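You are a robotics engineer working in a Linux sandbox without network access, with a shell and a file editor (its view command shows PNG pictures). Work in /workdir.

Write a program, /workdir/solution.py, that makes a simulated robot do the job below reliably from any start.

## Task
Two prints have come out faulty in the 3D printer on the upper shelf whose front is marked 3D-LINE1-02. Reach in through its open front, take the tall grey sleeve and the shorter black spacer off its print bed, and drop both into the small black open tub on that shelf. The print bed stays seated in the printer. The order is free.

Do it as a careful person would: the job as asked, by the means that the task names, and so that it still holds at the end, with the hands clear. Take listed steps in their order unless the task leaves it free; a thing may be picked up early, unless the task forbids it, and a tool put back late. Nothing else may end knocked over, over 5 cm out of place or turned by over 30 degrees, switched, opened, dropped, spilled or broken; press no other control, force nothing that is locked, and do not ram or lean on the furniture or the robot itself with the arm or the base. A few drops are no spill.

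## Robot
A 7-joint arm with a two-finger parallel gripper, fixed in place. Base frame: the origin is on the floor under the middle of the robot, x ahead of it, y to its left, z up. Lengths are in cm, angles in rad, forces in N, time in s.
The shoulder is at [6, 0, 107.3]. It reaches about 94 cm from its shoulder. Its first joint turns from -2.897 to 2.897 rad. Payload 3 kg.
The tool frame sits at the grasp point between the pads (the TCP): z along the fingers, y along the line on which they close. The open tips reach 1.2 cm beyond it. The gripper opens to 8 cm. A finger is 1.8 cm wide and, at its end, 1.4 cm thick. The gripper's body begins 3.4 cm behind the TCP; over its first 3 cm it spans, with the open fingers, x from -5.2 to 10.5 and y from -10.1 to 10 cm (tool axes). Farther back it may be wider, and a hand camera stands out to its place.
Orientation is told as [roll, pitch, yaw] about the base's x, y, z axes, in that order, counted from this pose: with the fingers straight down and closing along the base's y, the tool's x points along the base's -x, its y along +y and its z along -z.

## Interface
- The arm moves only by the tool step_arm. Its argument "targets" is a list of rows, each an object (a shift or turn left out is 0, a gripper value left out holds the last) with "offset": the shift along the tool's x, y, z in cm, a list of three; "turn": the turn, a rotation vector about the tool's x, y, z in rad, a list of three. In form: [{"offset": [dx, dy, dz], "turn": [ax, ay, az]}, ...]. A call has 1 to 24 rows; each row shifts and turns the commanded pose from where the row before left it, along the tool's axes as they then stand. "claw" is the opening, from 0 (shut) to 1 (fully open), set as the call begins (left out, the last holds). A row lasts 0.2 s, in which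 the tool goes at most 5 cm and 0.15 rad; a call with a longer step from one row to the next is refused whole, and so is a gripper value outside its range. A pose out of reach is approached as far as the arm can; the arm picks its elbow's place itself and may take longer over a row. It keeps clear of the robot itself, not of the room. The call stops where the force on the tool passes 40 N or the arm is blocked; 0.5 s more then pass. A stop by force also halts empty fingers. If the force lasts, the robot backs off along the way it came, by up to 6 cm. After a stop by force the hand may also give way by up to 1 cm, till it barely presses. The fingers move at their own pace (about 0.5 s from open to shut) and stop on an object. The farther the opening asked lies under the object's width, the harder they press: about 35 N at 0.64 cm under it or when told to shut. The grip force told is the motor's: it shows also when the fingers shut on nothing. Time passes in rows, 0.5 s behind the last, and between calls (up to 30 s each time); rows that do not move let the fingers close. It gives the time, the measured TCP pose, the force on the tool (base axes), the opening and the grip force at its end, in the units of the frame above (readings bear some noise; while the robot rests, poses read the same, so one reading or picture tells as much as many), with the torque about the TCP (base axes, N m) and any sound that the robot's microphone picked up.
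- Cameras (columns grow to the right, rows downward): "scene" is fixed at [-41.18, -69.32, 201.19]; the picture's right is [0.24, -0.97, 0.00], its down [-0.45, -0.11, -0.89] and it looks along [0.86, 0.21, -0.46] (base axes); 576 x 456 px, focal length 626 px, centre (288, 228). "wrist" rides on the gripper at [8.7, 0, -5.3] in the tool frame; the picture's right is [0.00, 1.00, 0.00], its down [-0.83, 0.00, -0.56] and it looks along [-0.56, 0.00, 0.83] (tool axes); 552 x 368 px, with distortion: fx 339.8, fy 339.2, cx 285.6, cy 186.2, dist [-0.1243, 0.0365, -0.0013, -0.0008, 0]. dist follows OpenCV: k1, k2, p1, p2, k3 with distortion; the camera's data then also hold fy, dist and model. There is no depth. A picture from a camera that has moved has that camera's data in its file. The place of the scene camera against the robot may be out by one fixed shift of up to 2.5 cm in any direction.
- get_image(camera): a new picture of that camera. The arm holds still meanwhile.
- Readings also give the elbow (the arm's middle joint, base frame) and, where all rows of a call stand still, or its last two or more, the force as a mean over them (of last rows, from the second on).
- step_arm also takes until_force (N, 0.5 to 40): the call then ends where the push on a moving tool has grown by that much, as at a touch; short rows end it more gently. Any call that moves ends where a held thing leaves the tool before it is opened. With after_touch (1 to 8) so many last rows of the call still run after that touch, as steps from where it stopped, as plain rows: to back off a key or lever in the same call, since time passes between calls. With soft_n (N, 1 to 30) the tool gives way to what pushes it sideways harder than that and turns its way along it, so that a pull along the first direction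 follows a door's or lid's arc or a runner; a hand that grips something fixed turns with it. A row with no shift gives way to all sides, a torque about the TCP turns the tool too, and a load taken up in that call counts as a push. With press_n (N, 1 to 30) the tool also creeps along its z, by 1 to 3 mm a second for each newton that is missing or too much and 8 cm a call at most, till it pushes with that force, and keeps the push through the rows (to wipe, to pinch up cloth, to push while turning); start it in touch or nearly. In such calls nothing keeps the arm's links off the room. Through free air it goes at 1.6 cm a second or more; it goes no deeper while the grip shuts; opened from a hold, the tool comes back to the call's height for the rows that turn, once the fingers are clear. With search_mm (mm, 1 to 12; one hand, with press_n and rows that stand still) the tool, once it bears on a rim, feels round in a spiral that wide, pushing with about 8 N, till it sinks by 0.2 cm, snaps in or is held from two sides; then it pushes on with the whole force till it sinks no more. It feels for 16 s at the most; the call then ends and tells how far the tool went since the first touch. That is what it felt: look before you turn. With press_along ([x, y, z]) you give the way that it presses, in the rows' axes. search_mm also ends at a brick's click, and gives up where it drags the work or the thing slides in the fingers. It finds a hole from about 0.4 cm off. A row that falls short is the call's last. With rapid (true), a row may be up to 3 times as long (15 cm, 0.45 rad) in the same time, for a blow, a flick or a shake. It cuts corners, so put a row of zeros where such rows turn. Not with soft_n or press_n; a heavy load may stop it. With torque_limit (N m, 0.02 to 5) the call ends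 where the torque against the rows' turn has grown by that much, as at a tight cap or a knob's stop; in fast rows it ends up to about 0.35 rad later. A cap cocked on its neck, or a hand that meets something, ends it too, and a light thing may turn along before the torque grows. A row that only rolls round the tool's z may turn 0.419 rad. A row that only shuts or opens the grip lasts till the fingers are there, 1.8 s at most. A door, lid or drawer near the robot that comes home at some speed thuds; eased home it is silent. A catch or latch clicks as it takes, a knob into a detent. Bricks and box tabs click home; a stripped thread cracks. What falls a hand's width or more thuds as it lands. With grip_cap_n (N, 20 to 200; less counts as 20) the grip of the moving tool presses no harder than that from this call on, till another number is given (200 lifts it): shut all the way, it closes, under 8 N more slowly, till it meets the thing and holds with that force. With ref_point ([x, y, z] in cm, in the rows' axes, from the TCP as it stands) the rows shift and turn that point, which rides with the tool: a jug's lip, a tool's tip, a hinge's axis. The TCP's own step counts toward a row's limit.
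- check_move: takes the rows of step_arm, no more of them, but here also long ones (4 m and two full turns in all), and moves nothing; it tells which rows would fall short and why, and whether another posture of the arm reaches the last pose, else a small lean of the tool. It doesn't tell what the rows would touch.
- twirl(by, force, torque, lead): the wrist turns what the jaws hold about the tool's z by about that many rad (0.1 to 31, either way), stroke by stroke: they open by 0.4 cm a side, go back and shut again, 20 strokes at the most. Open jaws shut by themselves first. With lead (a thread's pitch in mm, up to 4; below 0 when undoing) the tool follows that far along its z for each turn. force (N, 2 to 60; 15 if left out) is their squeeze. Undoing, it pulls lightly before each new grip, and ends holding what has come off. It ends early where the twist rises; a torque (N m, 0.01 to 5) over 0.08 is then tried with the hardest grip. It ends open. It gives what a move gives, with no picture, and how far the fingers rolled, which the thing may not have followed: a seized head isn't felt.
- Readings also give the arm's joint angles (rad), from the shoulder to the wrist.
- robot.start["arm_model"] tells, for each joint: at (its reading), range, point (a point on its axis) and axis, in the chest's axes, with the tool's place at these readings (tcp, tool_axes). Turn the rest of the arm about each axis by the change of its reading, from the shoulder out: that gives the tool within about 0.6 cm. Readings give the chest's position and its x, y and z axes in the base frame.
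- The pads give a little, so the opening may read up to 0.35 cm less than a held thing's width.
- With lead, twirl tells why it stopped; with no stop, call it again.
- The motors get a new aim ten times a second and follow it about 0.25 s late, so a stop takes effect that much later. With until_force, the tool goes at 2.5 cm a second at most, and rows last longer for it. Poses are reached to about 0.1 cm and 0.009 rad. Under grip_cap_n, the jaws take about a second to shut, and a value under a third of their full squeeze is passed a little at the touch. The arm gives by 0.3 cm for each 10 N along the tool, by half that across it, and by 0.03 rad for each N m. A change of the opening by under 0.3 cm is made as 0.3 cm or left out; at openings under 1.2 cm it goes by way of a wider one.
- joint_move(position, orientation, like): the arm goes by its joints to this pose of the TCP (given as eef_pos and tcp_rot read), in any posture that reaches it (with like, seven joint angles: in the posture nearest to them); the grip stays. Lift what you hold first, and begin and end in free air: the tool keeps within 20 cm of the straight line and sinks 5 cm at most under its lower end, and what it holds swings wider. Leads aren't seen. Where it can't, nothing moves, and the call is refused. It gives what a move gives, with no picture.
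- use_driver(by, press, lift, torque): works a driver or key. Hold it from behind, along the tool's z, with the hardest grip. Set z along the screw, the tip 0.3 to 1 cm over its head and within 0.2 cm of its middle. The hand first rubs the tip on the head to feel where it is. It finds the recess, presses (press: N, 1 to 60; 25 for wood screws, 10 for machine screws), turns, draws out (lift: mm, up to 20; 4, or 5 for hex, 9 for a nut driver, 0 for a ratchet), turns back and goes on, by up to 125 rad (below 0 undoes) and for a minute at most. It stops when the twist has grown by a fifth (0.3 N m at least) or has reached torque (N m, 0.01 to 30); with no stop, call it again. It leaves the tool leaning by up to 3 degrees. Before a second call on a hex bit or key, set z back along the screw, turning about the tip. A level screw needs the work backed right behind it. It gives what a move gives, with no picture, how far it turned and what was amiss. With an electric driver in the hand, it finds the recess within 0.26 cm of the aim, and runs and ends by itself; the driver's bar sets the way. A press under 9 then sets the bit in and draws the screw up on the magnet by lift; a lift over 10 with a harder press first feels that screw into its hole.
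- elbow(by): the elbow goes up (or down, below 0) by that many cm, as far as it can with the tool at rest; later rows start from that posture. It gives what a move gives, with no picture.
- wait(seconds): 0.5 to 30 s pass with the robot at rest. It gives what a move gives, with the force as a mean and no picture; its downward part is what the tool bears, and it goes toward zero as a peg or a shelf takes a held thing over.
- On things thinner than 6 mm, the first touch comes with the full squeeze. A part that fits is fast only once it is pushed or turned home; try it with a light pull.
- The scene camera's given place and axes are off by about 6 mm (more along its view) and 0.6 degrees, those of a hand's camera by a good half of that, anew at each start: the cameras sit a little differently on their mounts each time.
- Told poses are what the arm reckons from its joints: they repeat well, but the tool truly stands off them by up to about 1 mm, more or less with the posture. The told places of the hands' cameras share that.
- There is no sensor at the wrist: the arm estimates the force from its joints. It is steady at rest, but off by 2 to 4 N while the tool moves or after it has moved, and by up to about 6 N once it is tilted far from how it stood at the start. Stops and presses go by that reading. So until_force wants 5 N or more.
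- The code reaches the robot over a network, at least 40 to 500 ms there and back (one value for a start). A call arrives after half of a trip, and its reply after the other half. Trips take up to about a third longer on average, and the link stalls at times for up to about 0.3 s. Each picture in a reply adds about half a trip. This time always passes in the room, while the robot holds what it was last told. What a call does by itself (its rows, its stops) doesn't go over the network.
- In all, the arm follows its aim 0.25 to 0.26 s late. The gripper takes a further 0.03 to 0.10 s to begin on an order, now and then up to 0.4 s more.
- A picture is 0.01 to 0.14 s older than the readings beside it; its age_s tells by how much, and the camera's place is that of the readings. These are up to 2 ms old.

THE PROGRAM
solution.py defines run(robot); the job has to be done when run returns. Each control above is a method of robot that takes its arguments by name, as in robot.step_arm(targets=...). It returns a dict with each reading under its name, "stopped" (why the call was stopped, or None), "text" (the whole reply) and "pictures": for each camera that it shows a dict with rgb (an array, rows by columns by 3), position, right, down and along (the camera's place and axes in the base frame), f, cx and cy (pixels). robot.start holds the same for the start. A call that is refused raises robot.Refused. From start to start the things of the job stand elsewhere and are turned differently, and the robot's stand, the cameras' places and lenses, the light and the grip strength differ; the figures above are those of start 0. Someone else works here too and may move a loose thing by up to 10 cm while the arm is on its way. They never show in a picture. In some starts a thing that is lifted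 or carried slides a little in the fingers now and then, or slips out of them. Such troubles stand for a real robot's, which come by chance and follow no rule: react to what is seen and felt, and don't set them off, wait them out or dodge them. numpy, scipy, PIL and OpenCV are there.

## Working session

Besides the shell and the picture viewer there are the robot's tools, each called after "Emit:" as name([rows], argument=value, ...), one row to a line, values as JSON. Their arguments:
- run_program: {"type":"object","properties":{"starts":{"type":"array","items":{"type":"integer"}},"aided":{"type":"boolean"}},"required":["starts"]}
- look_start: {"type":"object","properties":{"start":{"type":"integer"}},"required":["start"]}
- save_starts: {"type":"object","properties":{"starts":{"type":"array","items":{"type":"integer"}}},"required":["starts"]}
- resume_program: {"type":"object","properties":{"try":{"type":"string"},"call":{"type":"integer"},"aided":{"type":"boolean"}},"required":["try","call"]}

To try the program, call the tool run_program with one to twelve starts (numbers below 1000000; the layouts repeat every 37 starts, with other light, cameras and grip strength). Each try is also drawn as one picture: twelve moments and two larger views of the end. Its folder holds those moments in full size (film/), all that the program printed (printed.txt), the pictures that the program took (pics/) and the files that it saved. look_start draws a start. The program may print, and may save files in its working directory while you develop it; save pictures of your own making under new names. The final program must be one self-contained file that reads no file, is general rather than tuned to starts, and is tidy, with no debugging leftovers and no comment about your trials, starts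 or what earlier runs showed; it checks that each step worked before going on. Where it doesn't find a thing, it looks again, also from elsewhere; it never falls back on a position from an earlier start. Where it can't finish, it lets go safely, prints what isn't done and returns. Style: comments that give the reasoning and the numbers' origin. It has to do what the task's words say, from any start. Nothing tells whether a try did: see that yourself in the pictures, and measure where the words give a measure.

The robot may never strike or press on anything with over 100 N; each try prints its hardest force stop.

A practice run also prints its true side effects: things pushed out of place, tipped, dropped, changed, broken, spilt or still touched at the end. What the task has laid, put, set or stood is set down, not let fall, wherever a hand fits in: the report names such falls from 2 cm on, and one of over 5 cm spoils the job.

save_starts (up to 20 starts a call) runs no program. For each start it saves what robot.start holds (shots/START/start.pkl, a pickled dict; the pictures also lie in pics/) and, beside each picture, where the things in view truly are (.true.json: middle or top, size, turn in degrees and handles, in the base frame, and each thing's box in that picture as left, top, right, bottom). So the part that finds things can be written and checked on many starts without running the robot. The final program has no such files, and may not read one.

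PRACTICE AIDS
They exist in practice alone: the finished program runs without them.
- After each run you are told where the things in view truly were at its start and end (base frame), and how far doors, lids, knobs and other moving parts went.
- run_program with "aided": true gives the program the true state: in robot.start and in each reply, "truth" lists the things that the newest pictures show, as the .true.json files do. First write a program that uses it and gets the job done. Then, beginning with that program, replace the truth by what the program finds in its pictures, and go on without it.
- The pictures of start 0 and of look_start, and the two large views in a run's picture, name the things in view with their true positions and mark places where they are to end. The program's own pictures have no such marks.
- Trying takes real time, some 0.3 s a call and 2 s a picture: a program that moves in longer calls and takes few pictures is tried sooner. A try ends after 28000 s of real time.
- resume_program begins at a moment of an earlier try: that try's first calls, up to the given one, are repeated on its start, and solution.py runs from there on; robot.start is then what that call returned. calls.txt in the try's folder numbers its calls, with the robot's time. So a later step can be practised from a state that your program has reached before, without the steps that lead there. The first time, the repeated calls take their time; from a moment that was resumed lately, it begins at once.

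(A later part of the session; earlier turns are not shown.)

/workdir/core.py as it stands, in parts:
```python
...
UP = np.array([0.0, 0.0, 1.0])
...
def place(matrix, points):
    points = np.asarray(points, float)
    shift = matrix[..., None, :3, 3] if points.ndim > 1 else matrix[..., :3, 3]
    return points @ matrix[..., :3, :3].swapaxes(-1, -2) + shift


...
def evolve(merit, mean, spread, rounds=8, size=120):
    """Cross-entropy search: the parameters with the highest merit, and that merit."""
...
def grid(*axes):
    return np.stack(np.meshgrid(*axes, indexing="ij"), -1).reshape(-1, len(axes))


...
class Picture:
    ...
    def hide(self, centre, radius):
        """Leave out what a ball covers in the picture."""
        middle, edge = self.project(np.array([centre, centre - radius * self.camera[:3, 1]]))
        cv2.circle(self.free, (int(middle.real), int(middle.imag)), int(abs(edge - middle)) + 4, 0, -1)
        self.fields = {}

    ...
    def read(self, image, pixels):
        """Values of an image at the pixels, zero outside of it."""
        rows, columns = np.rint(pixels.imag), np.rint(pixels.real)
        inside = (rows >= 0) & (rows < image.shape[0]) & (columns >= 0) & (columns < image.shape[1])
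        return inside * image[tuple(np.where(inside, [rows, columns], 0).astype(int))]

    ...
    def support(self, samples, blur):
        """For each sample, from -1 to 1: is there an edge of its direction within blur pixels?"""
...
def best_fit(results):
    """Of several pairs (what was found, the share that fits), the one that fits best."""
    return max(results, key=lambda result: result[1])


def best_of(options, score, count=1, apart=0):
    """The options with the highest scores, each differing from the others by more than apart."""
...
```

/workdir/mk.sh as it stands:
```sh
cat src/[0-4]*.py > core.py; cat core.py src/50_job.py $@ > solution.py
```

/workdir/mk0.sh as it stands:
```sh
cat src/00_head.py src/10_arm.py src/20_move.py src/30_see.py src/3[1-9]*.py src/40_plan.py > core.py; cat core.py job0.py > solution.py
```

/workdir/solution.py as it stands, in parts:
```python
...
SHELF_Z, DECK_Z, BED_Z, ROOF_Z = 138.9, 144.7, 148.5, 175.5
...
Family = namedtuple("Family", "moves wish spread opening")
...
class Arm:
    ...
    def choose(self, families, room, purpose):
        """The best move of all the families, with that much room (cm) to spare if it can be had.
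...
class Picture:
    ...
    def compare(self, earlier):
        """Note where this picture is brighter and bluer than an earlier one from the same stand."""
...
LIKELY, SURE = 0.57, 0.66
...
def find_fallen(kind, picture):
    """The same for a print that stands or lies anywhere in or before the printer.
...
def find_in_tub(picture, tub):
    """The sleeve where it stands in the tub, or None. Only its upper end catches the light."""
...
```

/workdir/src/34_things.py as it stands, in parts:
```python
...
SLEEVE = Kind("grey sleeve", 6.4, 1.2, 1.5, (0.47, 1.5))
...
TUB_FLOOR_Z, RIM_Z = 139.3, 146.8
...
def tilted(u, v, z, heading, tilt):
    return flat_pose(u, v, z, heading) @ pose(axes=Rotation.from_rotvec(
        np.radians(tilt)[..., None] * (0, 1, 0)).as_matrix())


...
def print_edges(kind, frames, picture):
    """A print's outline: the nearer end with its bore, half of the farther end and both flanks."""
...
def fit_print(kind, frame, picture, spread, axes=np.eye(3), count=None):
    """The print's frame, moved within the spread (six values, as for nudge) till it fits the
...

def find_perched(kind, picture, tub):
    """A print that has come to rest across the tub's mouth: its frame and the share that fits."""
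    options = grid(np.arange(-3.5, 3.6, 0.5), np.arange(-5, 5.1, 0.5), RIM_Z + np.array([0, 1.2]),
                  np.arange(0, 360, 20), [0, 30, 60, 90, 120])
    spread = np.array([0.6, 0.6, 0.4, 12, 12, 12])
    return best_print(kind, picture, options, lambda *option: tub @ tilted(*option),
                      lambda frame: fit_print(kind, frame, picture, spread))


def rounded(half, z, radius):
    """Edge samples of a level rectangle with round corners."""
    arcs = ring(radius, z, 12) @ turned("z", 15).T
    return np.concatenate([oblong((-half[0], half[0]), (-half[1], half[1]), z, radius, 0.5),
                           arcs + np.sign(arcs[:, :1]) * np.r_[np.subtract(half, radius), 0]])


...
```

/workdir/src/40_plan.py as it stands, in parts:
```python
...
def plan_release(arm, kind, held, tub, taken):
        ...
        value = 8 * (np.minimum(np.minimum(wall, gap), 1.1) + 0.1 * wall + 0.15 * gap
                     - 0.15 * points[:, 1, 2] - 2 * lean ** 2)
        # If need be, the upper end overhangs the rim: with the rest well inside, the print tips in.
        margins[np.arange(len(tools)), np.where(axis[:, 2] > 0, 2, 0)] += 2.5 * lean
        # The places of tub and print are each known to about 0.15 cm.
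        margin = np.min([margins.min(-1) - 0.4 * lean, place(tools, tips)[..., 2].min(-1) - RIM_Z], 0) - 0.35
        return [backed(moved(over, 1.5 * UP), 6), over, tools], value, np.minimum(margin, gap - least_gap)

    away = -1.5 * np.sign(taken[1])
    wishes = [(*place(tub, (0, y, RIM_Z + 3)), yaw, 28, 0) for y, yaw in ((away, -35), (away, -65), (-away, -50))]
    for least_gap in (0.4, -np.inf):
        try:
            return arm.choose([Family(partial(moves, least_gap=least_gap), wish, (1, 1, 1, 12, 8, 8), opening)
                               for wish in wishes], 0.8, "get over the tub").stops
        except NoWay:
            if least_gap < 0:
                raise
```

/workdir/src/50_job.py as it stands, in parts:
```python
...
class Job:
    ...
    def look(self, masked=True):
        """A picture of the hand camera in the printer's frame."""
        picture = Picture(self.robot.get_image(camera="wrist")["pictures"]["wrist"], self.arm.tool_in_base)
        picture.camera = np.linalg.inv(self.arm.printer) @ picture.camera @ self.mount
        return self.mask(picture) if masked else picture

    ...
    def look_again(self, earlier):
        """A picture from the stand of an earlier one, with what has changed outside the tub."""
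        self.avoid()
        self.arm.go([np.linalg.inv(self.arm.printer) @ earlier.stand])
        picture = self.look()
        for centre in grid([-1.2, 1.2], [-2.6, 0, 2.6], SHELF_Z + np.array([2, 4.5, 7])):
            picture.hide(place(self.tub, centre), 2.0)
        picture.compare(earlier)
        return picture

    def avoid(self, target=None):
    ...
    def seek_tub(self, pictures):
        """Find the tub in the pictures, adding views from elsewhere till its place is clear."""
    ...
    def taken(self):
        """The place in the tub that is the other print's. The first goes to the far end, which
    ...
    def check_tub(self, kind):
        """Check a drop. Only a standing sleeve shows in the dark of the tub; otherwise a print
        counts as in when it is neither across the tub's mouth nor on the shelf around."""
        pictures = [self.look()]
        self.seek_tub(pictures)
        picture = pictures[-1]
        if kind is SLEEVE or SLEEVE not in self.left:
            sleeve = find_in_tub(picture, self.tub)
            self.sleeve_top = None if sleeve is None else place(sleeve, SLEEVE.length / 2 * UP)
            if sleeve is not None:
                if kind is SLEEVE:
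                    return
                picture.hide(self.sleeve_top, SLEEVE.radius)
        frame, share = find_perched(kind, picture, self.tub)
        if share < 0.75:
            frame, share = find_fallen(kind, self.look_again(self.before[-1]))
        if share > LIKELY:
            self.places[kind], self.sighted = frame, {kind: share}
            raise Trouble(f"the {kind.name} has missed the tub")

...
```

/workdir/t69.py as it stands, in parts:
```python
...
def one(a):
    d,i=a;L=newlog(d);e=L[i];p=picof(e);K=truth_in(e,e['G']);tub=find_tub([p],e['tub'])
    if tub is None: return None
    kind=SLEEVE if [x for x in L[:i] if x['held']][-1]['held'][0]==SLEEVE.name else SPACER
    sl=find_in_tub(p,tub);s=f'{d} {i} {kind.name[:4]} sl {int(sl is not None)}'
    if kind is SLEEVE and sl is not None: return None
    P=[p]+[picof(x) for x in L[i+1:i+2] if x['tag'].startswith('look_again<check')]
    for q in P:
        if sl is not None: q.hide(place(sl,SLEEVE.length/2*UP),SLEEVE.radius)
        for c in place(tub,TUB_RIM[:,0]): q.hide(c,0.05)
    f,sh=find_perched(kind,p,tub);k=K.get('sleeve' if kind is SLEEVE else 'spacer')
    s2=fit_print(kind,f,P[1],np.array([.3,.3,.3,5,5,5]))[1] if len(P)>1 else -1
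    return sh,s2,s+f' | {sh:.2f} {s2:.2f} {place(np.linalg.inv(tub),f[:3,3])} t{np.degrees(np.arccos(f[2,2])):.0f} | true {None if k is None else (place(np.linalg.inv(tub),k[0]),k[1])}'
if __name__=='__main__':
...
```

View /workdir/view/s.png

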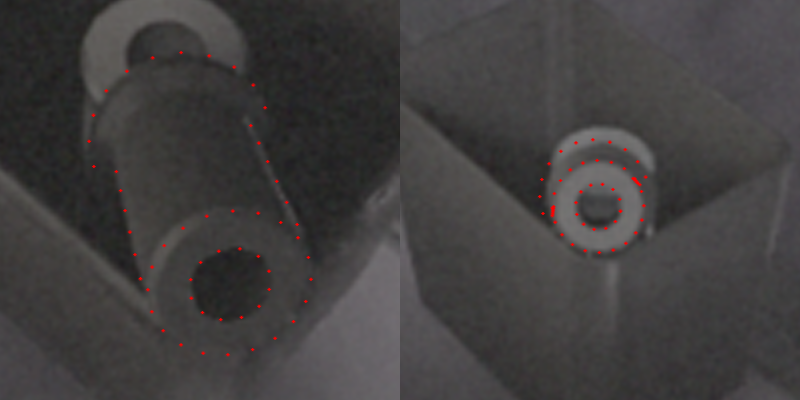

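```bash
cd /workdir && python - <<'EOF'
p='src/34_things.py';s=open(p).read()
a=s.index('def find_perched');b=s.index('def rounded')
s=s[:a]+'''def find_perched(kind, pictures, tub):
    """A print that has come to rest in the tub's mouth: its frame and the share that fits.

    In any one picture the rim or the sleeve's top could pass for it, so it has to fit them all.
    """
    def score(options):
        frames = tub @ tilted(*options.T)
        return np.min([picture.support(print_edges(kind, frames, picture)[:, ::2], 3).mean(1)
                       for picture in pictures], 0)

    def refine(guess):
        frame = tub @ tilted(*evolve(score, guess, (0.3, 0.3, 0.4, 10, 10))[0])
        spread = np.array([0.15, 0.15, 0.15, 3, 3, 3])
        return frame, min(fit_print(kind, frame, picture, spread)[1] for picture in pictures)

    options = grid(np.arange(-3, 3.1, 0.5), np.arange(-4.5, 4.6, 0.5), RIM_Z + np.array([0, 0.6, 1.2]),
                   np.arange(0, 360, 20), np.arange(0, 130, 25))
    return best_fit(refine(guess) for guess in best_of(options, score, 8, (1, 1, 2, 45, 45)))


'''+s[b:]
open(p,'w').write(s)
p='t69.py';s=open(p).read()
a=s.index('    for q in P:');b=s.index('    return sh,s2')
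s=s[:a]+'''    if len(P)<2: return None
    t=time.time();f,sh=find_perched(kind,P,tub);k=K.get('sleeve' if kind is SLEEVE else 'spacer');s2=time.time()-t
'''+s[b:]
open(p,'w').write(s)
EOF
sh mk.sh devlog.py; export OMP_NUM_THREADS=1; time python t69.py 025 027 028 029
```

```text
51
027_start111 16 blac sl 1 | 0.61 2.03 [  1.3   2.4 146.6] t69 | true (array([  1.7,   2.9, 146.8]), 51)
025_start85 21 blac sl 1 | 0.57 3.20 [ -0.9  -2.4 145.6] t124 | true (array([ -0.3,   0.6, 141.3]), 0)
028_start145 16 blac sl 1 | 0.53 2.75 [  1.2  -0.9 145.5] t98 | true (array([ -0.9,   2.2, 141.3]), 0)
027_start105 17 blac sl 1 | 0.53 2.83 [ -0.9   1.9 146. ] t126 | true (array([  0.5,  -1.5, 141.3]), 0)
028_start185 16 blac sl 1 | 0.49 2.87 [ -1.   -0.8 146.1] t51 | true (array([  0.4,   2.1, 141.3]), 0)
025_start47 22 blac sl 0 | 0.47 3.36 [ -1.6   2.4 147.2] t103 | true (array([ -1.1,  -1.4, 143.2]), 21)
025_start86 22 blac sl 1 | 0.47 2.10 [  0.1  -2.1 148. ] t73 | true (array([  1. ,   0.7, 141.3]), 0)
027_start107 24 blac sl 1 | 0.47 2.78 [ -0.9   0.2 146.4] t93 | true (array([ -1.1,   2.5, 141.3]), 0)
025_start91 16 grey sl 0 | 0.46 3.89 [  2.1  -1.2 147.6] t91 | true (array([  1.2,  -0.4, 140.6]), 93)
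025_start88 24 blac sl 0 | 0.46 2.40 [  0.8   3.3 146.8] t113 | true (array([ -1.4,  -1.3, 140.4]), 95)
025_start90 16 blac sl 1 | 0.46 2.19 [  2.   -2.4 147. ] t94 | true (array([  0.7,  -1.3, 141.3]), 0)
028_start111 16 blac sl 1 | 0.45 2.14 [  0.2   0.4 146.6] t1 | true (array([  0.8,   1.1, 141.3]), 0)
['027_start111 16 blac sl 1 | 0.61 2.03 [  1.3   2.4 146.6] t69 | true (array([  1.7,   2.9, 146.8]), 51)']
real	1m55.324s
user	3m35.893s
sys	0m6.557s
```

```bash
cd /workdir && python - <<'EOF'
p='src/34_things.py';s=open(p).read()
s=s.replace('''        return np.min([picture.support(print_edges(kind, frames, picture)[:, ::2], 3).mean(1)
                       for picture in pictures], 0)
''','''        return np.prod([picture.support(print_edges(kind, frames, picture)[:, ::2], 3).mean(1).clip(0)
                        for picture in pictures], 0)
''')
open(p,'w').write(s)
p='t69.py';s=open(p).read()
s=s.replace("    if len(P)<2: return None\n","    if len(P)<2: return None\n    if sl is not None: p.hide(place(sl,SLEEVE.length/2*UP),SLEEVE.radius)\n").replace('[:12]','[:6]')
open(p,'w').write(s)
EOF
sh mk.sh devlog.py; export OMP_NUM_THREADS=1; time python t69.py 02
```

```text
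62
027_start111 16 blac sl 1 | 0.71 1.76 [  1.6   2.8 146.9] t56 | true (array([  1.7,   2.9, 146.8]), 51)
021_start38 22 blac sl 0 | 0.53 2.93 [  2.1  -2.4 147.4] t97 | true (array([  0.7,  -2. , 143. ]), 36)
021_start41 15 blac sl 0 | 0.51 2.00 [  1.4  -1.2 147.8] t116 | true (array([  0. ,  -0.1, 140.4]), 95)
028_start127 10 grey sl 0 | 0.51 2.24 [  1.8  -1.  147. ] t106 | true (array([  0.9,  -0.6, 140.7]), 93)
027_start107 24 blac sl 1 | 0.51 2.68 [  0.9   0.5 146.8] t71 | true (array([ -1.1,   2.5, 141.3]), 0)
025_start90 16 blac sl 1 | 0.51 1.81 [  2.1  -2.4 147.4] t95 | true (array([  0.7,  -1.3, 141.3]), 0)
['027_start111 16 blac sl 1 | 0.71 1.76 [  1.6   2.8 146.9] t56 | true (array([  1.7,   2.9, 146.8]), 51)']
real	1m54.107s
user	3m32.407s
sys	0m10.117s
```

```bash
cd /workdir && python - <<'EOF'
p='src/50_job.py';s=open(p).read()
s=s.replace('''        picture = self.look()
        for centre in grid([-1.2, 1.2], [-2.6, 0, 2.6], SHELF_Z + np.array([2, 4.5, 7])):
            picture.hide(place(self.tub, centre), 2.0)
        picture.compare(earlier)
''','''        for centre in grid([-1.2, 1.2], [-2.6, 0, 2.6], SHELF_Z + np.array([2, 4.5, 7])):
            earlier.hide(place(self.tub, centre), 2.0)
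        picture = self.look()
        picture.compare(earlier)
''')
s=s.replace('''        counts as in when it is neither across the tub's mouth nor on the shelf around."""
        pictures = [self.look()]
        self.seek_tub(pictures)
        picture = pictures[-1]
        if kind is SLEEVE or SLEEVE not in self.left:
            sleeve = find_in_tub(picture, self.tub)
''','''        counts as in when it is neither caught in the tub's mouth nor on the shelf around."""
        pictures = [self.look()]
        self.seek_tub(pictures)
        near = pictures[-1]
        if kind is SLEEVE or SLEEVE not in self.left:
            sleeve = find_in_tub(near, self.tub)
''')
s=s.replace('''                picture.hide(self.sleeve_top, SLEEVE.radius)
        frame, share = find_perched(kind, picture, self.tub)
        if share < 0.75:
            frame, share = find_fallen(kind, self.look_again(self.before[-1]))
''','''                near.hide(self.sleeve_top, SLEEVE.radius)
        far = self.look_again(self.before[-1])
        frame, share = find_perched(kind, [near, far], self.tub)
        if share < (LIKELY + SURE) / 2:
            frame, share = find_fallen(kind, far)
''')
open(p,'w').write(s)
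p='src/40_plan.py';s=open(p).read()
a=s.index("    away = -1.5");
s=s[:a]+'''    def choose(least_gap):
        away, spread = -1.5 * np.sign(taken[1]), (1, 1, 1, 12, 8, 8)
        wishes = [(*place(tub, (0, y, RIM_Z + 3)), yaw, 28, 0)
                  for y, yaw in ((away, -35), (away, -65), (-away, -50))]
        families = [Family(partial(moves, least_gap=least_gap), wish, spread, opening) for wish in wishes]
        return arm.choose(families, 0.8, "get over the tub").stops

    try:
        return choose(0.4)
    except NoWay:  # a foot that meets the sleeve's edge mostly glances off
        return choose(-np.inf)
'''
open(p,'w').write(s)
EOF
sh mk.sh devlog.py; awk 'length>108{print FILENAME": "FNR": "length}' src/*.py; python -m pyflakes solution.py 2>/dev/null | head; sed -n '/^def plan_release/,$p' src/40_plan.py
```

```text
src/40_plan.py: 136: 109
def plan_release(arm, kind, held, tub, taken):
    """Stops that bring the held print into the tub's mouth: before it, over it and in it.

    The print keeps off the place (x, y in the tub's frame) that is taken by the other one:
    if its foot caught the top of the standing sleeve, it could jam between that and the rim.
    """
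    spine = place(held, np.array([-0.5, 0, 0.5])[:, None] * kind.length * UP)  # foot, middle, top
    radii = np.array([kind.foot_radius, kind.radius, kind.radius])
    # The opened fingers are as wide as the mouth and would wedge in it, so their tips stay over it.
    opening = min(arm.opening + LET_GO, 8)
    tips = grid([-0.9, 0.9], np.array([-1, 1]) * (opening / 2 + 1.4), [1.2])

    def moves(options, least_gap):
        tools = hand(options[:, :3], *options[:, 3:].T)
        in_tub = np.linalg.inv(tub) @ tools
        points, axis = place(in_tub, spine), (in_tub @ held)[:, :3, 2]
        across = np.sqrt(1 - np.clip(axis, -1, 1) ** 2)  # how far a ring reaches along each axis
        lean, to_wall = across[:, 2], TUB_HALF - TUB_WALL - np.abs(points[..., :2])
        margins = (to_wall - radii[:, None] * across[:, None, :2]).min(-1)
        gap = (np.linalg.norm(points[..., :2] - taken, axis=-1) - radii).min(-1) - SLEEVE.radius
        lowest = points[..., 2].min(-1) - lean * kind.foot_radius
        over = moved(tools, np.maximum(RIM_Z + 1.2 - lowest, 0.1)[:, None] * UP)
        # A centimetre of room all round comes first; then a short fall and an upright print.
        wall = margins.min(-1)
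        value = 8 * (np.minimum(np.minimum(wall, gap), 1.1) + 0.1 * wall + 0.15 * gap
                     - 0.15 * points[:, 1, 2] - 2 * lean ** 2)
        # If need be, the upper end overhangs the rim: with the rest well inside, the print tips in.
        margins[np.arange(len(tools)), np.where(axis[:, 2] > 0, 2, 0)] += 2.5 * lean
        # The places of tub and print are each known to about 0.15 cm.
        margin = np.min([margins.min(-1) - 0.4 * lean, place(tools, tips)[..., 2].min(-1) - RIM_Z], 0) - 0.35
        return [backed(moved(over, 1.5 * UP), 6), over, tools], value, np.minimum(margin, gap - least_gap)

    def choose(least_gap):
        away, spread = -1.5 * np.sign(taken[1]), (1, 1, 1, 12, 8, 8)
        wishes = [(*place(tub, (0, y, RIM_Z + 3)), yaw, 28, 0)
                  for y, yaw in ((away, -35), (away, -65), (-away, -50))]
        families = [Family(partial(moves, least_gap=least_gap), wish, spread, opening) for wish in wishes]
        return arm.choose(families, 0.8, "get over the tub").stops

    try:
        return choose(0.4)
    except NoWay:  # a foot that meets the sleeve's edge mostly glances off
        return choose(-np.inf)
```

Emit:
run_program(starts=[120,123,124,125,126,128,129,130,131,132,134,135], aided=true)

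```text
start 120: the program crashed; ended at 0 s after 0 calls; force stops 0; side effects: none; picture: runs/038_start120/film.png
truly, at the start (base frame, cm): purge tub middle [16.7, -73.5, 142.8], turned -138.0 degrees; upper right dry box latch middle [80.2, -6.5, 165.0], turned to 0.0 degrees (shut 0.0, open 80.0)
truly, at the end (base frame, cm): purge tub middle [16.7, -73.5, 142.8], turned -138.0 degrees; upper right dry box latch middle [80.2, -6.5, 165.0], turned to 0.0 degrees (shut 0.0, open 80.0)
truly, parts that move: upper right dry box latch turns from 0 (shut) to 80 (open) degrees: 0 at the start, 0 to 0 on the way, 0 at the end
Traceback (most recent call last):
  File "solution.py", line 1551, in run
    try: _run(spy)
         ~~~~^^^^^
  File "solution.py", line 1511, in run
    job.survey()
    ~~~~~~~~~~^^
  File "solution.py", line 1274, in survey
    self.place_printer()
    ~~~~~~~~~~~~~~~~~~^^
  File "solution.py", line 1252, in place_printer
    for aside in (0, PRINTER_SPACING):
                     ^^^^^^^^^^^^^^^
NameError: name 'PRINTER_SPACING' is not defined

start 123: the program crashed; ended at 0 s after 0 calls; force stops 0; side effects: none; picture: runs/038_start123/film.png
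truly, at the start (base frame, cm): printed sleeve middle [67.0, 10.0, 151.7], turned -90.0 degrees; purge tub middle [60.9, -24.5, 142.8], turned -50.0 degrees; printed spacer middle [66.5, 19.0, 150.5], turned -90.0 degrees; upper right printer start key middle [55.0, -8.4, 141.7], slid to -0.0 (shut 0.0, open 0.2); upper right printer bed-down key middle [55.0, -13.2, 141.7], slid to -0.0 (shut 0.0, open 0.2); snap hook middle [43.6, -37.0, 130.9], turned -90.0 degrees; print bed middle [71.5, 11.4, 148.1], turned -90.0 degrees
truly, at the end (base frame, cm): printed sleeve middle [67.0, 10.0, 151.7], turned -90.0 degrees; purge tub middle [60.9, -24.5, 142.8], turned -50.0 degrees; printed spacer middle [66.5, 19.0, 150.5], turned -90.0 degrees; upper right printer start key middle [55.0, -8.4, 141.7], slid to -0.0 (shut 0.0, open 0.2); upper right printer bed-down key middle [55.0, -13.2, 141.7], slid to -0.0 (shut 0.0, open 0.2); snap hook middle [43.6, -37.0, 130.9], turned -90.0 degrees; print bed middle [71.5, 11.4, 148.1], turned -90.0 degrees
truly, parts that move: upper right printer start key slides from 0 (shut) to 2 (open) mm: -0 at the start, -0 to -0 on the way, -0 at the end; upper right printer bed-down key slides from 0 (shut) to 2 (open) mm: -0 at the start, -0 to -0 on the way, -0 at the end
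Traceback (most recent call last):
  File "solution.py", line 1551, in run
    try: _run(spy)
         ~~~~^^^^^
  File "solution.py", line 1511, in run
    job.survey()
    ~~~~~~~~~~^^
  File "solution.py", line 1274, in survey
    self.place_printer()
    ~~~~~~~~~~~~~~~~~~^^
  File "solution.py", line 1252, in place_printer
    for aside in (0, PRINTER_SPACING):
                     ^^^^^^^^^^^^^^^
NameError: name 'PRINTER_SPACING' is not defined

start 124: the program crashed; ended at 0 s after 0 calls; force stops 0; side effects: none; picture: runs/038_start124/film.png
truly, at the start (base frame, cm): printed sleeve middle [54.4, 54.4, 151.7], turned -45.0 degrees; purge tub middle [75.1, 26.7, 142.8], turned 149.0 degrees; printed spacer middle [47.7, 60.5, 150.5], turned -45.0 degrees; upper right printer bed-down key middle [62.4, 29.6, 141.7], slid to -0.0 (shut 0.0, open 0.2); upper right printer start key middle [59.0, 32.9, 141.7], slid to -0.0 (shut 0.0, open 0.2)
truly, at the end (base frame, cm): printed sleeve middle [54.4, 54.4, 151.7], turned -45.0 degrees; purge tub middle [75.1, 26.7, 142.8], turned 149.0 degrees; printed spacer middle [47.7, 60.5, 150.5], turned -45.0 degrees; upper right printer bed-down key middle [62.4, 29.6, 141.7], slid to -0.0 (shut 0.0, open 0.2); upper right printer start key middle [59.0, 32.9, 141.7], slid to -0.0 (shut 0.0, open 0.2)
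truly, parts that move: upper right printer bed-down key slides from 0 (shut) to 2 (open) mm: -0 at the start, -0 to -0 on the way, -0 at the end; upper right printer start key slides from 0 (shut) to 2 (open) mm: -0 at the start, -0 to -0 on the way, -0 at the end
Traceback (most recent call last):
  File "solution.py", line 1551, in run
    try: _run(spy)
         ~~~~^^^^^
  File "solution.py", line 1511, in run
    job.survey()
    ~~~~~~~~~~^^
  File "solution.py", line 1274, in survey
    self.place_printer()
    ~~~~~~~~~~~~~~~~~~^^
  File "solution.py", line 1252, in place_printer
    for aside in (0, PRINTER_SPACING):
                     ^^^^^^^^^^^^^^^
NameError: name 'PRINTER_SPACING' is not defined

start 125: the program crashed; ended at 0 s after 0 calls; force stops 0; side effects: none; picture: runs/038_start125/film.png
truly, at the start (base frame, cm): printed sleeve middle [72.0, -5.0, 151.7], turned -90.0 degrees; purge tub middle [67.4, -41.4, 142.8], turned 31.0 degrees; printed spacer middle [71.5, 4.0, 150.5], turned -90.0 degrees; upper right printer start key middle [60.0, -23.4, 141.7], slid to -0.0 (shut 0.0, open 0.2); upper right printer bed-down key middle [60.0, -28.2, 141.7], slid to -0.0 (shut 0.0, open 0.2); upper right printer power switch middle [59.7, 20.2, 142.0], turned to 11.0 degrees (shut -11.0, open 11.0); print bed middle [76.5, -3.6, 148.1], turned -90.0 degrees; upper right printer bed lift middle [80.1, -3.6, 146.6], slid to -0.0 (shut -0.2, open 16.9); upper right printer middle [76.5, -3.6, 157.2], turned -90.0 degrees; printed spacer middle [57.0, 33.0, 140.9], turned -90.0 degrees
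truly, at the end (base frame, cm): printed sleeve middle [72.0, -5.0, 151.7], turned -90.0 degrees; purge tub middle [67.4, -41.4, 142.8], turned 31.0 degrees; printed spacer middle [71.5, 4.0, 150.5], turned -90.0 degrees; upper right printer start key middle [60.0, -23.4, 141.7], slid to -0.0 (shut 0.0, open 0.2); upper right printer bed-down key middle [60.0, -28.2, 141.7], slid to -0.0 (shut 0.0, open 0.2); upper right printer power switch middle [59.7, 20.2, 142.0], turned to 11.0 degrees (shut -11.0, open 11.0); print bed middle [76.5, -3.6, 148.1], turned -90.0 degrees; upper right printer bed lift middle [80.1, -3.6, 146.6], slid to -0.0 (shut -0.2, open 16.9); upper right printer middle [76.5, -3.6, 157.2], turned -90.0 degrees; printed spacer middle [57.0, 33.0, 140.9], turned -90.0 degrees
truly, parts that move: upper right printer start key slides from 0 (shut) to 2 (open) mm: -0 at the start, -0 to -0 on the way, -0 at the end; upper right printer bed-down key slides from 0 (shut) to 2 (open) mm: -0 at the start, -0 to -0 on the way, -0 at the end; upper right printer power switch turns from -11 (shut) to 11 (open) degrees: 11 at the start, 11 to 11 on the way, 11 at the end; upper right printer bed lift slides from -2 (shut) to 169 (open) mm: -0 at the start, -0 to -0 on the way, -0 at the end
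Traceback (most recent call last):
  File "solution.py", line 1551, in run
    try: _run(spy)
         ~~~~^^^^^
  File "solution.py", line 1511, in run
    job.survey()
    ~~~~~~~~~~^^
  File "solution.py", line 1274, in survey
    self.place_printer()
    ~~~~~~~~~~~~~~~~~~^^
  File "solution.py", line 1252, in place_printer
    for aside in (0, PRINTER_SPACING):
                     ^^^^^^^^^^^^^^^
NameError: name 'PRINTER_SPACING' is not defined

start 126: the program crashed; ended at 0 s after 0 calls; force stops 0; side effects: none; picture: runs/038_start126/film.png
truly, at the start (base frame, cm): printed sleeve middle [57.0, 0.0, 151.7], turned -90.0 degrees; purge tub middle [52.7, -36.2, 142.8], turned -133.0 degrees; printed spacer middle [56.5, 9.0, 150.5], turned -90.0 degrees; upper right printer start key middle [45.0, -18.4, 141.7], slid to -0.0 (shut 0.0, open 0.2); print bed middle [61.5, 1.4, 148.1], turned -90.0 degrees; upper right printer bed lift middle [65.1, 1.4, 146.6], slid to -0.0 (shut -0.2, open 16.9)
truly, at the end (base frame, cm): printed sleeve middle [57.0, 0.0, 151.7], turned -90.0 degrees; purge tub middle [52.7, -36.2, 142.8], turned -133.0 degrees; printed spacer middle [56.5, 9.0, 150.5], turned -90.0 degrees; upper right printer start key middle [45.0, -18.4, 141.7], slid to -0.0 (shut 0.0, open 0.2); print bed middle [61.5, 1.4, 148.1], turned -90.0 degrees; upper right printer bed lift middle [65.1, 1.4, 146.6], slid to -0.0 (shut -0.2, open 16.9)
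truly, parts that move: upper right printer start key slides from 0 (shut) to 2 (open) mm: -0 at the start, -0 to -0 on the way, -0 at the end; upper right printer bed lift slides from -2 (shut) to 169 (open) mm: -0 at the start, -0 to -0 on the way, -0 at the end
Traceback (most recent call last):
  File "solution.py", line 1551, in run
    try: _run(spy)
         ~~~~^^^^^
  File "solution.py", line 1511, in run
    job.survey()
    ~~~~~~~~~~^^
  File "solution.py", line 1274, in survey
    self.place_printer()
    ~~~~~~~~~~~~~~~~~~^^
  File "solution.py", line 1252, in place_printer
    for aside in (0, PRINTER_SPACING):
                     ^^^^^^^^^^^^^^^
NameError: name 'PRINTER_SPACING' is not defined

start 128: the program crashed; ended at 0 s after 0 calls; force stops 0; side effects: none; picture: runs/038_start128/film.png
truly, at the start (base frame, cm): printed sleeve middle [47.4, 47.4, 151.7], turned -45.0 degrees; purge tub middle [67.7, 16.1, 142.8], turned -166.0 degrees; printed spacer middle [40.7, 53.4, 150.5], turned -45.0 degrees; upper right printer bed-down key middle [55.3, 22.5, 141.7], slid to -0.0 (shut 0.0, open 0.2); upper right printer start key middle [51.9, 25.9, 141.7], slid to -0.0 (shut 0.0, open 0.2)
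truly, at the end (base frame, cm): printed sleeve middle [47.4, 47.4, 151.7], turned -45.0 degrees; purge tub middle [67.7, 16.1, 142.8], turned -166.0 degrees; printed spacer middle [40.7, 53.4, 150.5], turned -45.0 degrees; upper right printer bed-down key middle [55.3, 22.5, 141.7], slid to -0.0 (shut 0.0, open 0.2); upper right printer start key middle [51.9, 25.9, 141.7], slid to -0.0 (shut 0.0, open 0.2)
truly, parts that move: upper right printer bed-down key slides from 0 (shut) to 2 (open) mm: -0 at the start, -0 to -0 on the way, -0 at the end; upper right printer start key slides from 0 (shut) to 2 (open) mm: -0 at the start, -0 to -0 on the way, -0 at the end
Traceback (most recent call last):
  File "solution.py", line 1551, in run
    try: _run(spy)
         ~~~~^^^^^
  File "solution.py", line 1511, in run
    job.survey()
    ~~~~~~~~~~^^
  File "solution.py", line 1274, in survey
    self.place_printer()
    ~~~~~~~~~~~~~~~~~~^^
  File "solution.py", line 1252, in place_printer
    for aside in (0, PRINTER_SPACING):
                     ^^^^^^^^^^^^^^^
NameError: name 'PRINTER_SPACING' is not defined

start 129: the program crashed; ended at 0 s after 0 calls; force stops 0; side effects: none; picture: runs/038_start129/film.png
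truly, at the start (base frame, cm): printed sleeve middle [33.2, 33.2, 151.7], turned -45.0 degrees; purge tub middle [51.0, 0.8, 142.8], turned 41.0 degrees; printed spacer middle [26.5, 39.2, 150.5], turned -45.0 degrees; upper right printer bed-down key middle [41.1, 8.3, 141.7], slid to -0.0 (shut 0.0, open 0.2); upper right printer start key middle [37.8, 11.7, 141.7], slid to -0.0 (shut 0.0, open 0.2)
truly, at the end (base frame, cm): printed sleeve middle [33.2, 33.2, 151.7], turned -45.0 degrees; purge tub middle [51.0, 0.8, 142.8], turned 41.0 degrees; printed spacer middle [26.5, 39.2, 150.5], turned -45.0 degrees; upper right printer bed-down key middle [41.1, 8.3, 141.7], slid to -0.0 (shut 0.0, open 0.2); upper right printer start key middle [37.8, 11.7, 141.7], slid to -0.0 (shut 0.0, open 0.2)
truly, parts that move: upper right printer bed-down key slides from 0 (shut) to 2 (open) mm: -0 at the start, -0 to -0 on the way, -0 at the end; upper right printer start key slides from 0 (shut) to 2 (open) mm: -0 at the start, -0 to -0 on the way, -0 at the end
Traceback (most recent call last):
  File "solution.py", line 1551, in run
    try: _run(spy)
         ~~~~^^^^^
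  File "solution.py", line 1511, in run
    job.survey()
    ~~~~~~~~~~^^
  File "solution.py", line 1274, in survey
    self.place_printer()
    ~~~~~~~~~~~~~~~~~~^^
  File "solution.py", line 1252, in place_printer
    for aside in (0, PRINTER_SPACING):
                     ^^^^^^^^^^^^^^^
NameError: name 'PRINTER_SPACING' is not defined

start 130: the program crashed; ended at 0 s after 0 calls; force stops 0; side effects: none; picture: runs/038_start130/film.png
truly, at the start (base frame, cm): printed sleeve middle [47.0, 20.0, 151.7], turned -90.0 degrees; purge tub middle [41.8, -14.9, 142.8], turned -64.0 degrees; printed spacer middle [46.5, 29.0, 150.5], turned -90.0 degrees; upper right printer power switch middle [34.7, 45.2, 142.0], turned to 11.0 degrees (shut -11.0, open 11.0); printed spacer middle [32.0, 58.0, 140.9], turned -90.0 degrees; print bed middle [51.5, 21.4, 148.1], turned -90.0 degrees; upper right printer bed lift middle [55.1, 21.4, 146.6], slid to -0.0 (shut -0.2, open 16.9)
truly, at the end (base frame, cm): printed sleeve middle [47.0, 20.0, 151.7], turned -90.0 degrees; purge tub middle [41.8, -14.9, 142.8], turned -64.0 degrees; printed spacer middle [46.5, 29.0, 150.5], turned -90.0 degrees; upper right printer power switch middle [34.7, 45.2, 142.0], turned to 11.0 degrees (shut -11.0, open 11.0); printed spacer middle [32.0, 58.0, 140.9], turned -90.0 degrees; print bed middle [51.5, 21.4, 148.1], turned -90.0 degrees; upper right printer bed lift middle [55.1, 21.4, 146.6], slid to -0.0 (shut -0.2, open 16.9)
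truly, parts that move: upper right printer power switch turns from -11 (shut) to 11 (open) degrees: 11 at the start, 11 to 11 on the way, 11 at the end; upper right printer bed lift slides from -2 (shut) to 169 (open) mm: -0 at the start, -0 to -0 on the way, -0 at the end
Traceback (most recent call last):
  File "solution.py", line 1551, in run
    try: _run(spy)
         ~~~~^^^^^
  File "solution.py", line 1511, in run
    job.survey()
    ~~~~~~~~~~^^
  File "solution.py", line 1274, in survey
    self.place_printer()
    ~~~~~~~~~~~~~~~~~~^^
  File "solution.py", line 1252, in place_printer
    for aside in (0, PRINTER_SPACING):
                     ^^^^^^^^^^^^^^^
NameError: name 'PRINTER_SPACING' is not defined

start 131: the program crashed; ended at 0 s after 0 calls; force stops 0; side effects: none; picture: runs/038_start131/film.png
truly, at the start (base frame, cm): printed sleeve middle [67.0, -5.0, 151.7], turned -90.0 degrees; purge tub middle [56.1, -41.1, 142.8], turned 170.0 degrees; printed spacer middle [66.5, 4.0, 150.5], turned -90.0 degrees; upper right printer start key middle [55.0, -23.4, 141.7], slid to -0.0 (shut 0.0, open 0.2); upper right printer bed-down key middle [55.0, -28.2, 141.7], slid to -0.0 (shut 0.0, open 0.2); upper right printer power switch middle [54.7, 20.2, 142.0], turned to 11.0 degrees (shut -11.0, open 11.0); print bed middle [71.5, -3.6, 148.1], turned -90.0 degrees; printed spacer middle [52.0, 33.0, 140.9], turned -90.0 degrees; upper right printer bed lift middle [75.1, -3.6, 146.6], slid to -0.0 (shut -0.2, open 16.9)
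truly, at the end (base frame, cm): printed sleeve middle [67.0, -5.0, 151.7], turned -90.0 degrees; purge tub middle [56.1, -41.1, 142.8], turned 170.0 degrees; printed spacer middle [66.5, 4.0, 150.5], turned -90.0 degrees; upper right printer start key middle [55.0, -23.4, 141.7], slid to -0.0 (shut 0.0, open 0.2); upper right printer bed-down key middle [55.0, -28.2, 141.7], slid to -0.0 (shut 0.0, open 0.2); upper right printer power switch middle [54.7, 20.2, 142.0], turned to 11.0 degrees (shut -11.0, open 11.0); print bed middle [71.5, -3.6, 148.1], turned -90.0 degrees; printed spacer middle [52.0, 33.0, 140.9], turned -90.0 degrees; upper right printer bed lift middle [75.1, -3.6, 146.6], slid to -0.0 (shut -0.2, open 16.9)
truly, parts that move: upper right printer start key slides from 0 (shut) to 2 (open) mm: -0 at the start, -0 to -0 on the way, -0 at the end; upper right printer bed-down key slides from 0 (shut) to 2 (open) mm: -0 at the start, -0 to -0 on the way, -0 at the end; upper right printer power switch turns from -11 (shut) to 11 (open) degrees: 11 at the start, 11 to 11 on the way, 11 at the end; upper right printer bed lift slides from -2 (shut) to 169 (open) mm: -0 at the start, -0 to -0 on the way, -0 at the end
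Traceback (most recent call last):
  File "solution.py", line 1551, in run
    try: _run(spy)
         ~~~~^^^^^
  File "solution.py", line 1511, in run
    job.survey()
    ~~~~~~~~~~^^
  File "solution.py", line 1274, in survey
    self.place_printer()
    ~~~~~~~~~~~~~~~~~~^^
  File "solution.py", line 1252, in place_printer
    for aside in (0, PRINTER_SPACING):
                     ^^^^^^^^^^^^^^^
NameError: name 'PRINTER_SPACING' is not defined

start 132: the program crashed; ended at 0 s after 0 calls; force stops 0; side effects: none; picture: runs/038_start132/film.png
truly, at the start (base frame, cm): printed sleeve middle [33.2, 40.3, 151.7], turned -45.0 degrees; purge tub middle [53.4, 8.7, 142.8], turned 19.0 degrees; printed spacer middle [26.5, 46.3, 150.5], turned -45.0 degrees; upper right printer bed-down key middle [41.1, 15.4, 141.7], slid to -0.0 (shut 0.0, open 0.2); upper right printer start key middle [37.8, 18.8, 141.7], slid to -0.0 (shut 0.0, open 0.2)
truly, at the end (base frame, cm): printed sleeve middle [33.2, 40.3, 151.7], turned -45.0 degrees; purge tub middle [53.4, 8.7, 142.8], turned 19.0 degrees; printed spacer middle [26.5, 46.3, 150.5], turned -45.0 degrees; upper right printer bed-down key middle [41.1, 15.4, 141.7], slid to -0.0 (shut 0.0, open 0.2); upper right printer start key middle [37.8, 18.8, 141.7], slid to -0.0 (shut 0.0, open 0.2)
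truly, parts that move: upper right printer bed-down key slides from 0 (shut) to 2 (open) mm: -0 at the start, -0 to -0 on the way, -0 at the end; upper right printer start key slides from 0 (shut) to 2 (open) mm: -0 at the start, -0 to -0 on the way, -0 at the end
Traceback (most recent call last):
  File "solution.py", line 1551, in run
    try: _run(spy)
         ~~~~^^^^^
  File "solution.py", line 1511, in run
    job.survey()
    ~~~~~~~~~~^^
  File "solution.py", line 1274, in survey
    self.place_printer()
    ~~~~~~~~~~~~~~~~~~^^
  File "solution.py", line 1252, in place_printer
    for aside in (0, PRINTER_SPACING):
                     ^^^^^^^^^^^^^^^
NameError: name 'PRINTER_SPACING' is not defined

start 134: the program crashed; ended at 0 s after 0 calls; force stops 0; side effects: none; picture: runs/038_start134/film.png
truly, at the start (base frame, cm): printed sleeve middle [77.0, -5.0, 151.7], turned -90.0 degrees; purge tub middle [69.7, -39.0, 142.8], turned -2.0 degrees; printed spacer middle [76.5, 4.0, 150.5], turned -90.0 degrees; upper right printer start key middle [65.0, -23.4, 141.7], slid to -0.0 (shut 0.0, open 0.2); upper right printer bed-down key middle [65.0, -28.2, 141.7], slid to -0.0 (shut 0.0, open 0.2); upper right printer power switch middle [64.7, 20.2, 142.0], turned to 11.0 degrees (shut -11.0, open 11.0); print bed middle [81.5, -3.6, 148.1], turned -90.0 degrees; upper right printer bed lift middle [85.1, -3.6, 146.6], slid to -0.0 (shut -0.2, open 16.9); printed spacer middle [62.0, 33.0, 140.9], turned -90.0 degrees
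truly, at the end (base frame, cm): printed sleeve middle [77.0, -5.0, 151.7], turned -90.0 degrees; purge tub middle [69.7, -39.0, 142.8], turned -2.0 degrees; printed spacer middle [76.5, 4.0, 150.5], turned -90.0 degrees; upper right printer start key middle [65.0, -23.4, 141.7], slid to -0.0 (shut 0.0, open 0.2); upper right printer bed-down key middle [65.0, -28.2, 141.7], slid to -0.0 (shut 0.0, open 0.2); upper right printer power switch middle [64.7, 20.2, 142.0], turned to 11.0 degrees (shut -11.0, open 11.0); print bed middle [81.5, -3.6, 148.1], turned -90.0 degrees; upper right printer bed lift middle [85.1, -3.6, 146.6], slid to -0.0 (shut -0.2, open 16.9); printed spacer middle [62.0, 33.0, 140.9], turned -90.0 degrees
truly, parts that move: upper right printer start key slides from 0 (shut) to 2 (open) mm: -0 at the start, -0 to -0 on the way, -0 at the end; upper right printer bed-down key slides from 0 (shut) to 2 (open) mm: -0 at the start, -0 to -0 on the way, -0 at the end; upper right printer power switch turns from -11 (shut) to 11 (open) degrees: 11 at the start, 11 to 11 on the way, 11 at the end; upper right printer bed lift slides from -2 (shut) to 169 (open) mm: -0 at the start, -0 to -0 on the way, -0 at the end
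Traceback (most recent call last):
  File "solution.py", line 1551, in run
    try: _run(spy)
         ~~~~^^^^^
  File "solution.py", line 1511, in run
    job.survey()
    ~~~~~~~~~~^^
  File "solution.py", line 1274, in survey
    self.place_printer()
    ~~~~~~~~~~~~~~~~~~^^
  File "solution.py", line 1252, in place_printer
    for aside in (0, PRINTER_SPACING):
                     ^^^^^^^^^^^^^^^
NameError: name 'PRINTER_SPACING' is not defined

start 135: the program crashed; ended at 0 s after 0 calls; force stops 0; side effects: none; picture: runs/038_start135/film.png
truly, at the start (base frame, cm): printed sleeve middle [67.0, -10.0, 151.7], turned -90.0 degrees; purge tub middle [60.0, -44.9, 142.8], turned -128.0 degrees; printed spacer middle [66.5, -1.0, 150.5], turned -90.0 degrees; upper right printer power switch middle [54.7, 15.2, 142.0], turned to 11.0 degrees (shut -11.0, open 11.0); printed spacer middle [52.0, 28.0, 140.9], turned -90.0 degrees; upper right printer start key middle [55.0, -28.4, 141.7], slid to -0.0 (shut 0.0, open 0.2); print bed middle [71.5, -8.6, 148.1], turned -90.0 degrees
truly, at the end (base frame, cm): printed sleeve middle [67.0, -10.0, 151.7], turned -90.0 degrees; purge tub middle [60.0, -44.9, 142.8], turned -128.0 degrees; printed spacer middle [66.5, -1.0, 150.5], turned -90.0 degrees; upper right printer power switch middle [54.7, 15.2, 142.0], turned to 11.0 degrees (shut -11.0, open 11.0); printed spacer middle [52.0, 28.0, 140.9], turned -90.0 degrees; upper right printer start key middle [55.0, -28.4, 141.7], slid to -0.0 (shut 0.0, open 0.2); print bed middle [71.5, -8.6, 148.1], turned -90.0 degrees
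truly, parts that move: upper right printer power switch turns from -11 (shut) to 11 (open) degrees: 11 at the start, 11 to 11 on the way, 11 at the end; upper right printer start key slides from 0 (shut) to 2 (open) mm: -0 at the start, -0 to -0 on the way, -0 at the end
Traceback (most recent call last):
  File "solution.py", line 1551, in run
    try: _run(spy)
         ~~~~^^^^^
  File "solution.py", line 1511, in run
    job.survey()
    ~~~~~~~~~~^^
  File "solution.py", line 1274, in survey
    self.place_printer()
    ~~~~~~~~~~~~~~~~~~^^
  File "solution.py", line 1252, in place_printer
    for aside in (0, PRINTER_SPACING):
                     ^^^^^^^^^^^^^^^
NameError: name 'PRINTER_SPACING' is not defined
```

```bash
cd /workdir && grep -n "FRONT_U, SIDE_V\|PRINTER_SPACING" src/*.py && awk 'length>108 {print FILENAME": "FNR": "length}' src/*.py; sed -n 125,145p src/40_plan.py; cat mk.sh; wc -l src/*.py
```

```text
src/10_arm.py:219:FRONT_U, SIDE_V = -16.5, 29.2
src/50_job.py:77:            for aside in (0, PRINTER_SPACING):
src/40_plan.py: 136: 109
        margins = (to_wall - radii[:, None] * across[:, None, :2]).min(-1)
        gap = (np.linalg.norm(points[..., :2] - taken, axis=-1) - radii).min(-1) - SLEEVE.radius
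        lowest = points[..., 2].min(-1) - lean * kind.foot_radius
        over = moved(tools, np.maximum(RIM_Z + 1.2 - lowest, 0.1)[:, None] * UP)
        # A centimetre of room all round comes first; then a short fall and an upright print.
        wall = margins.min(-1)
        value = 8 * (np.minimum(np.minimum(wall, gap), 1.1) + 0.1 * wall + 0.15 * gap
                     - 0.15 * points[:, 1, 2] - 2 * lean ** 2)
        # If need be, the upper end overhangs the rim: with the rest well inside, the print tips in.
        margins[np.arange(len(tools)), np.where(axis[:, 2] > 0, 2, 0)] += 2.5 * lean
        # The places of tub and print are each known to about 0.15 cm.
        margin = np.min([margins.min(-1) - 0.4 * lean, place(tools, tips)[..., 2].min(-1) - RIM_Z], 0) - 0.35
        return [backed(moved(over, 1.5 * UP), 6), over, tools], value, np.minimum(margin, gap - least_gap)

    def choose(least_gap):
        away, spread = -1.5 * np.sign(taken[1]), (1, 1, 1, 12, 8, 8)
        wishes = [(*place(tub, (0, y, RIM_Z + 3)), yaw, 28, 0)
                  for y, yaw in ((away, -35), (away, -65), (-away, -50))]
        families = [Family(partial(moves, least_gap=least_gap), wish, spread, opening) for wish in wishes]
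        return arm.choose(families, 0.8, "get over the tub").stops

cat src/[0-4]*.py > core.py; cat core.py src/50_job.py $@ > solution.py
   20 src/00_head.py
  244 src/10_arm.py
  219 src/20_move.py
  180 src/30_see.py
  112 src/32_printer.py
  251 src/34_things.py
  149 src/40_plan.py
  345 src/50_job.py
 1520 total
```

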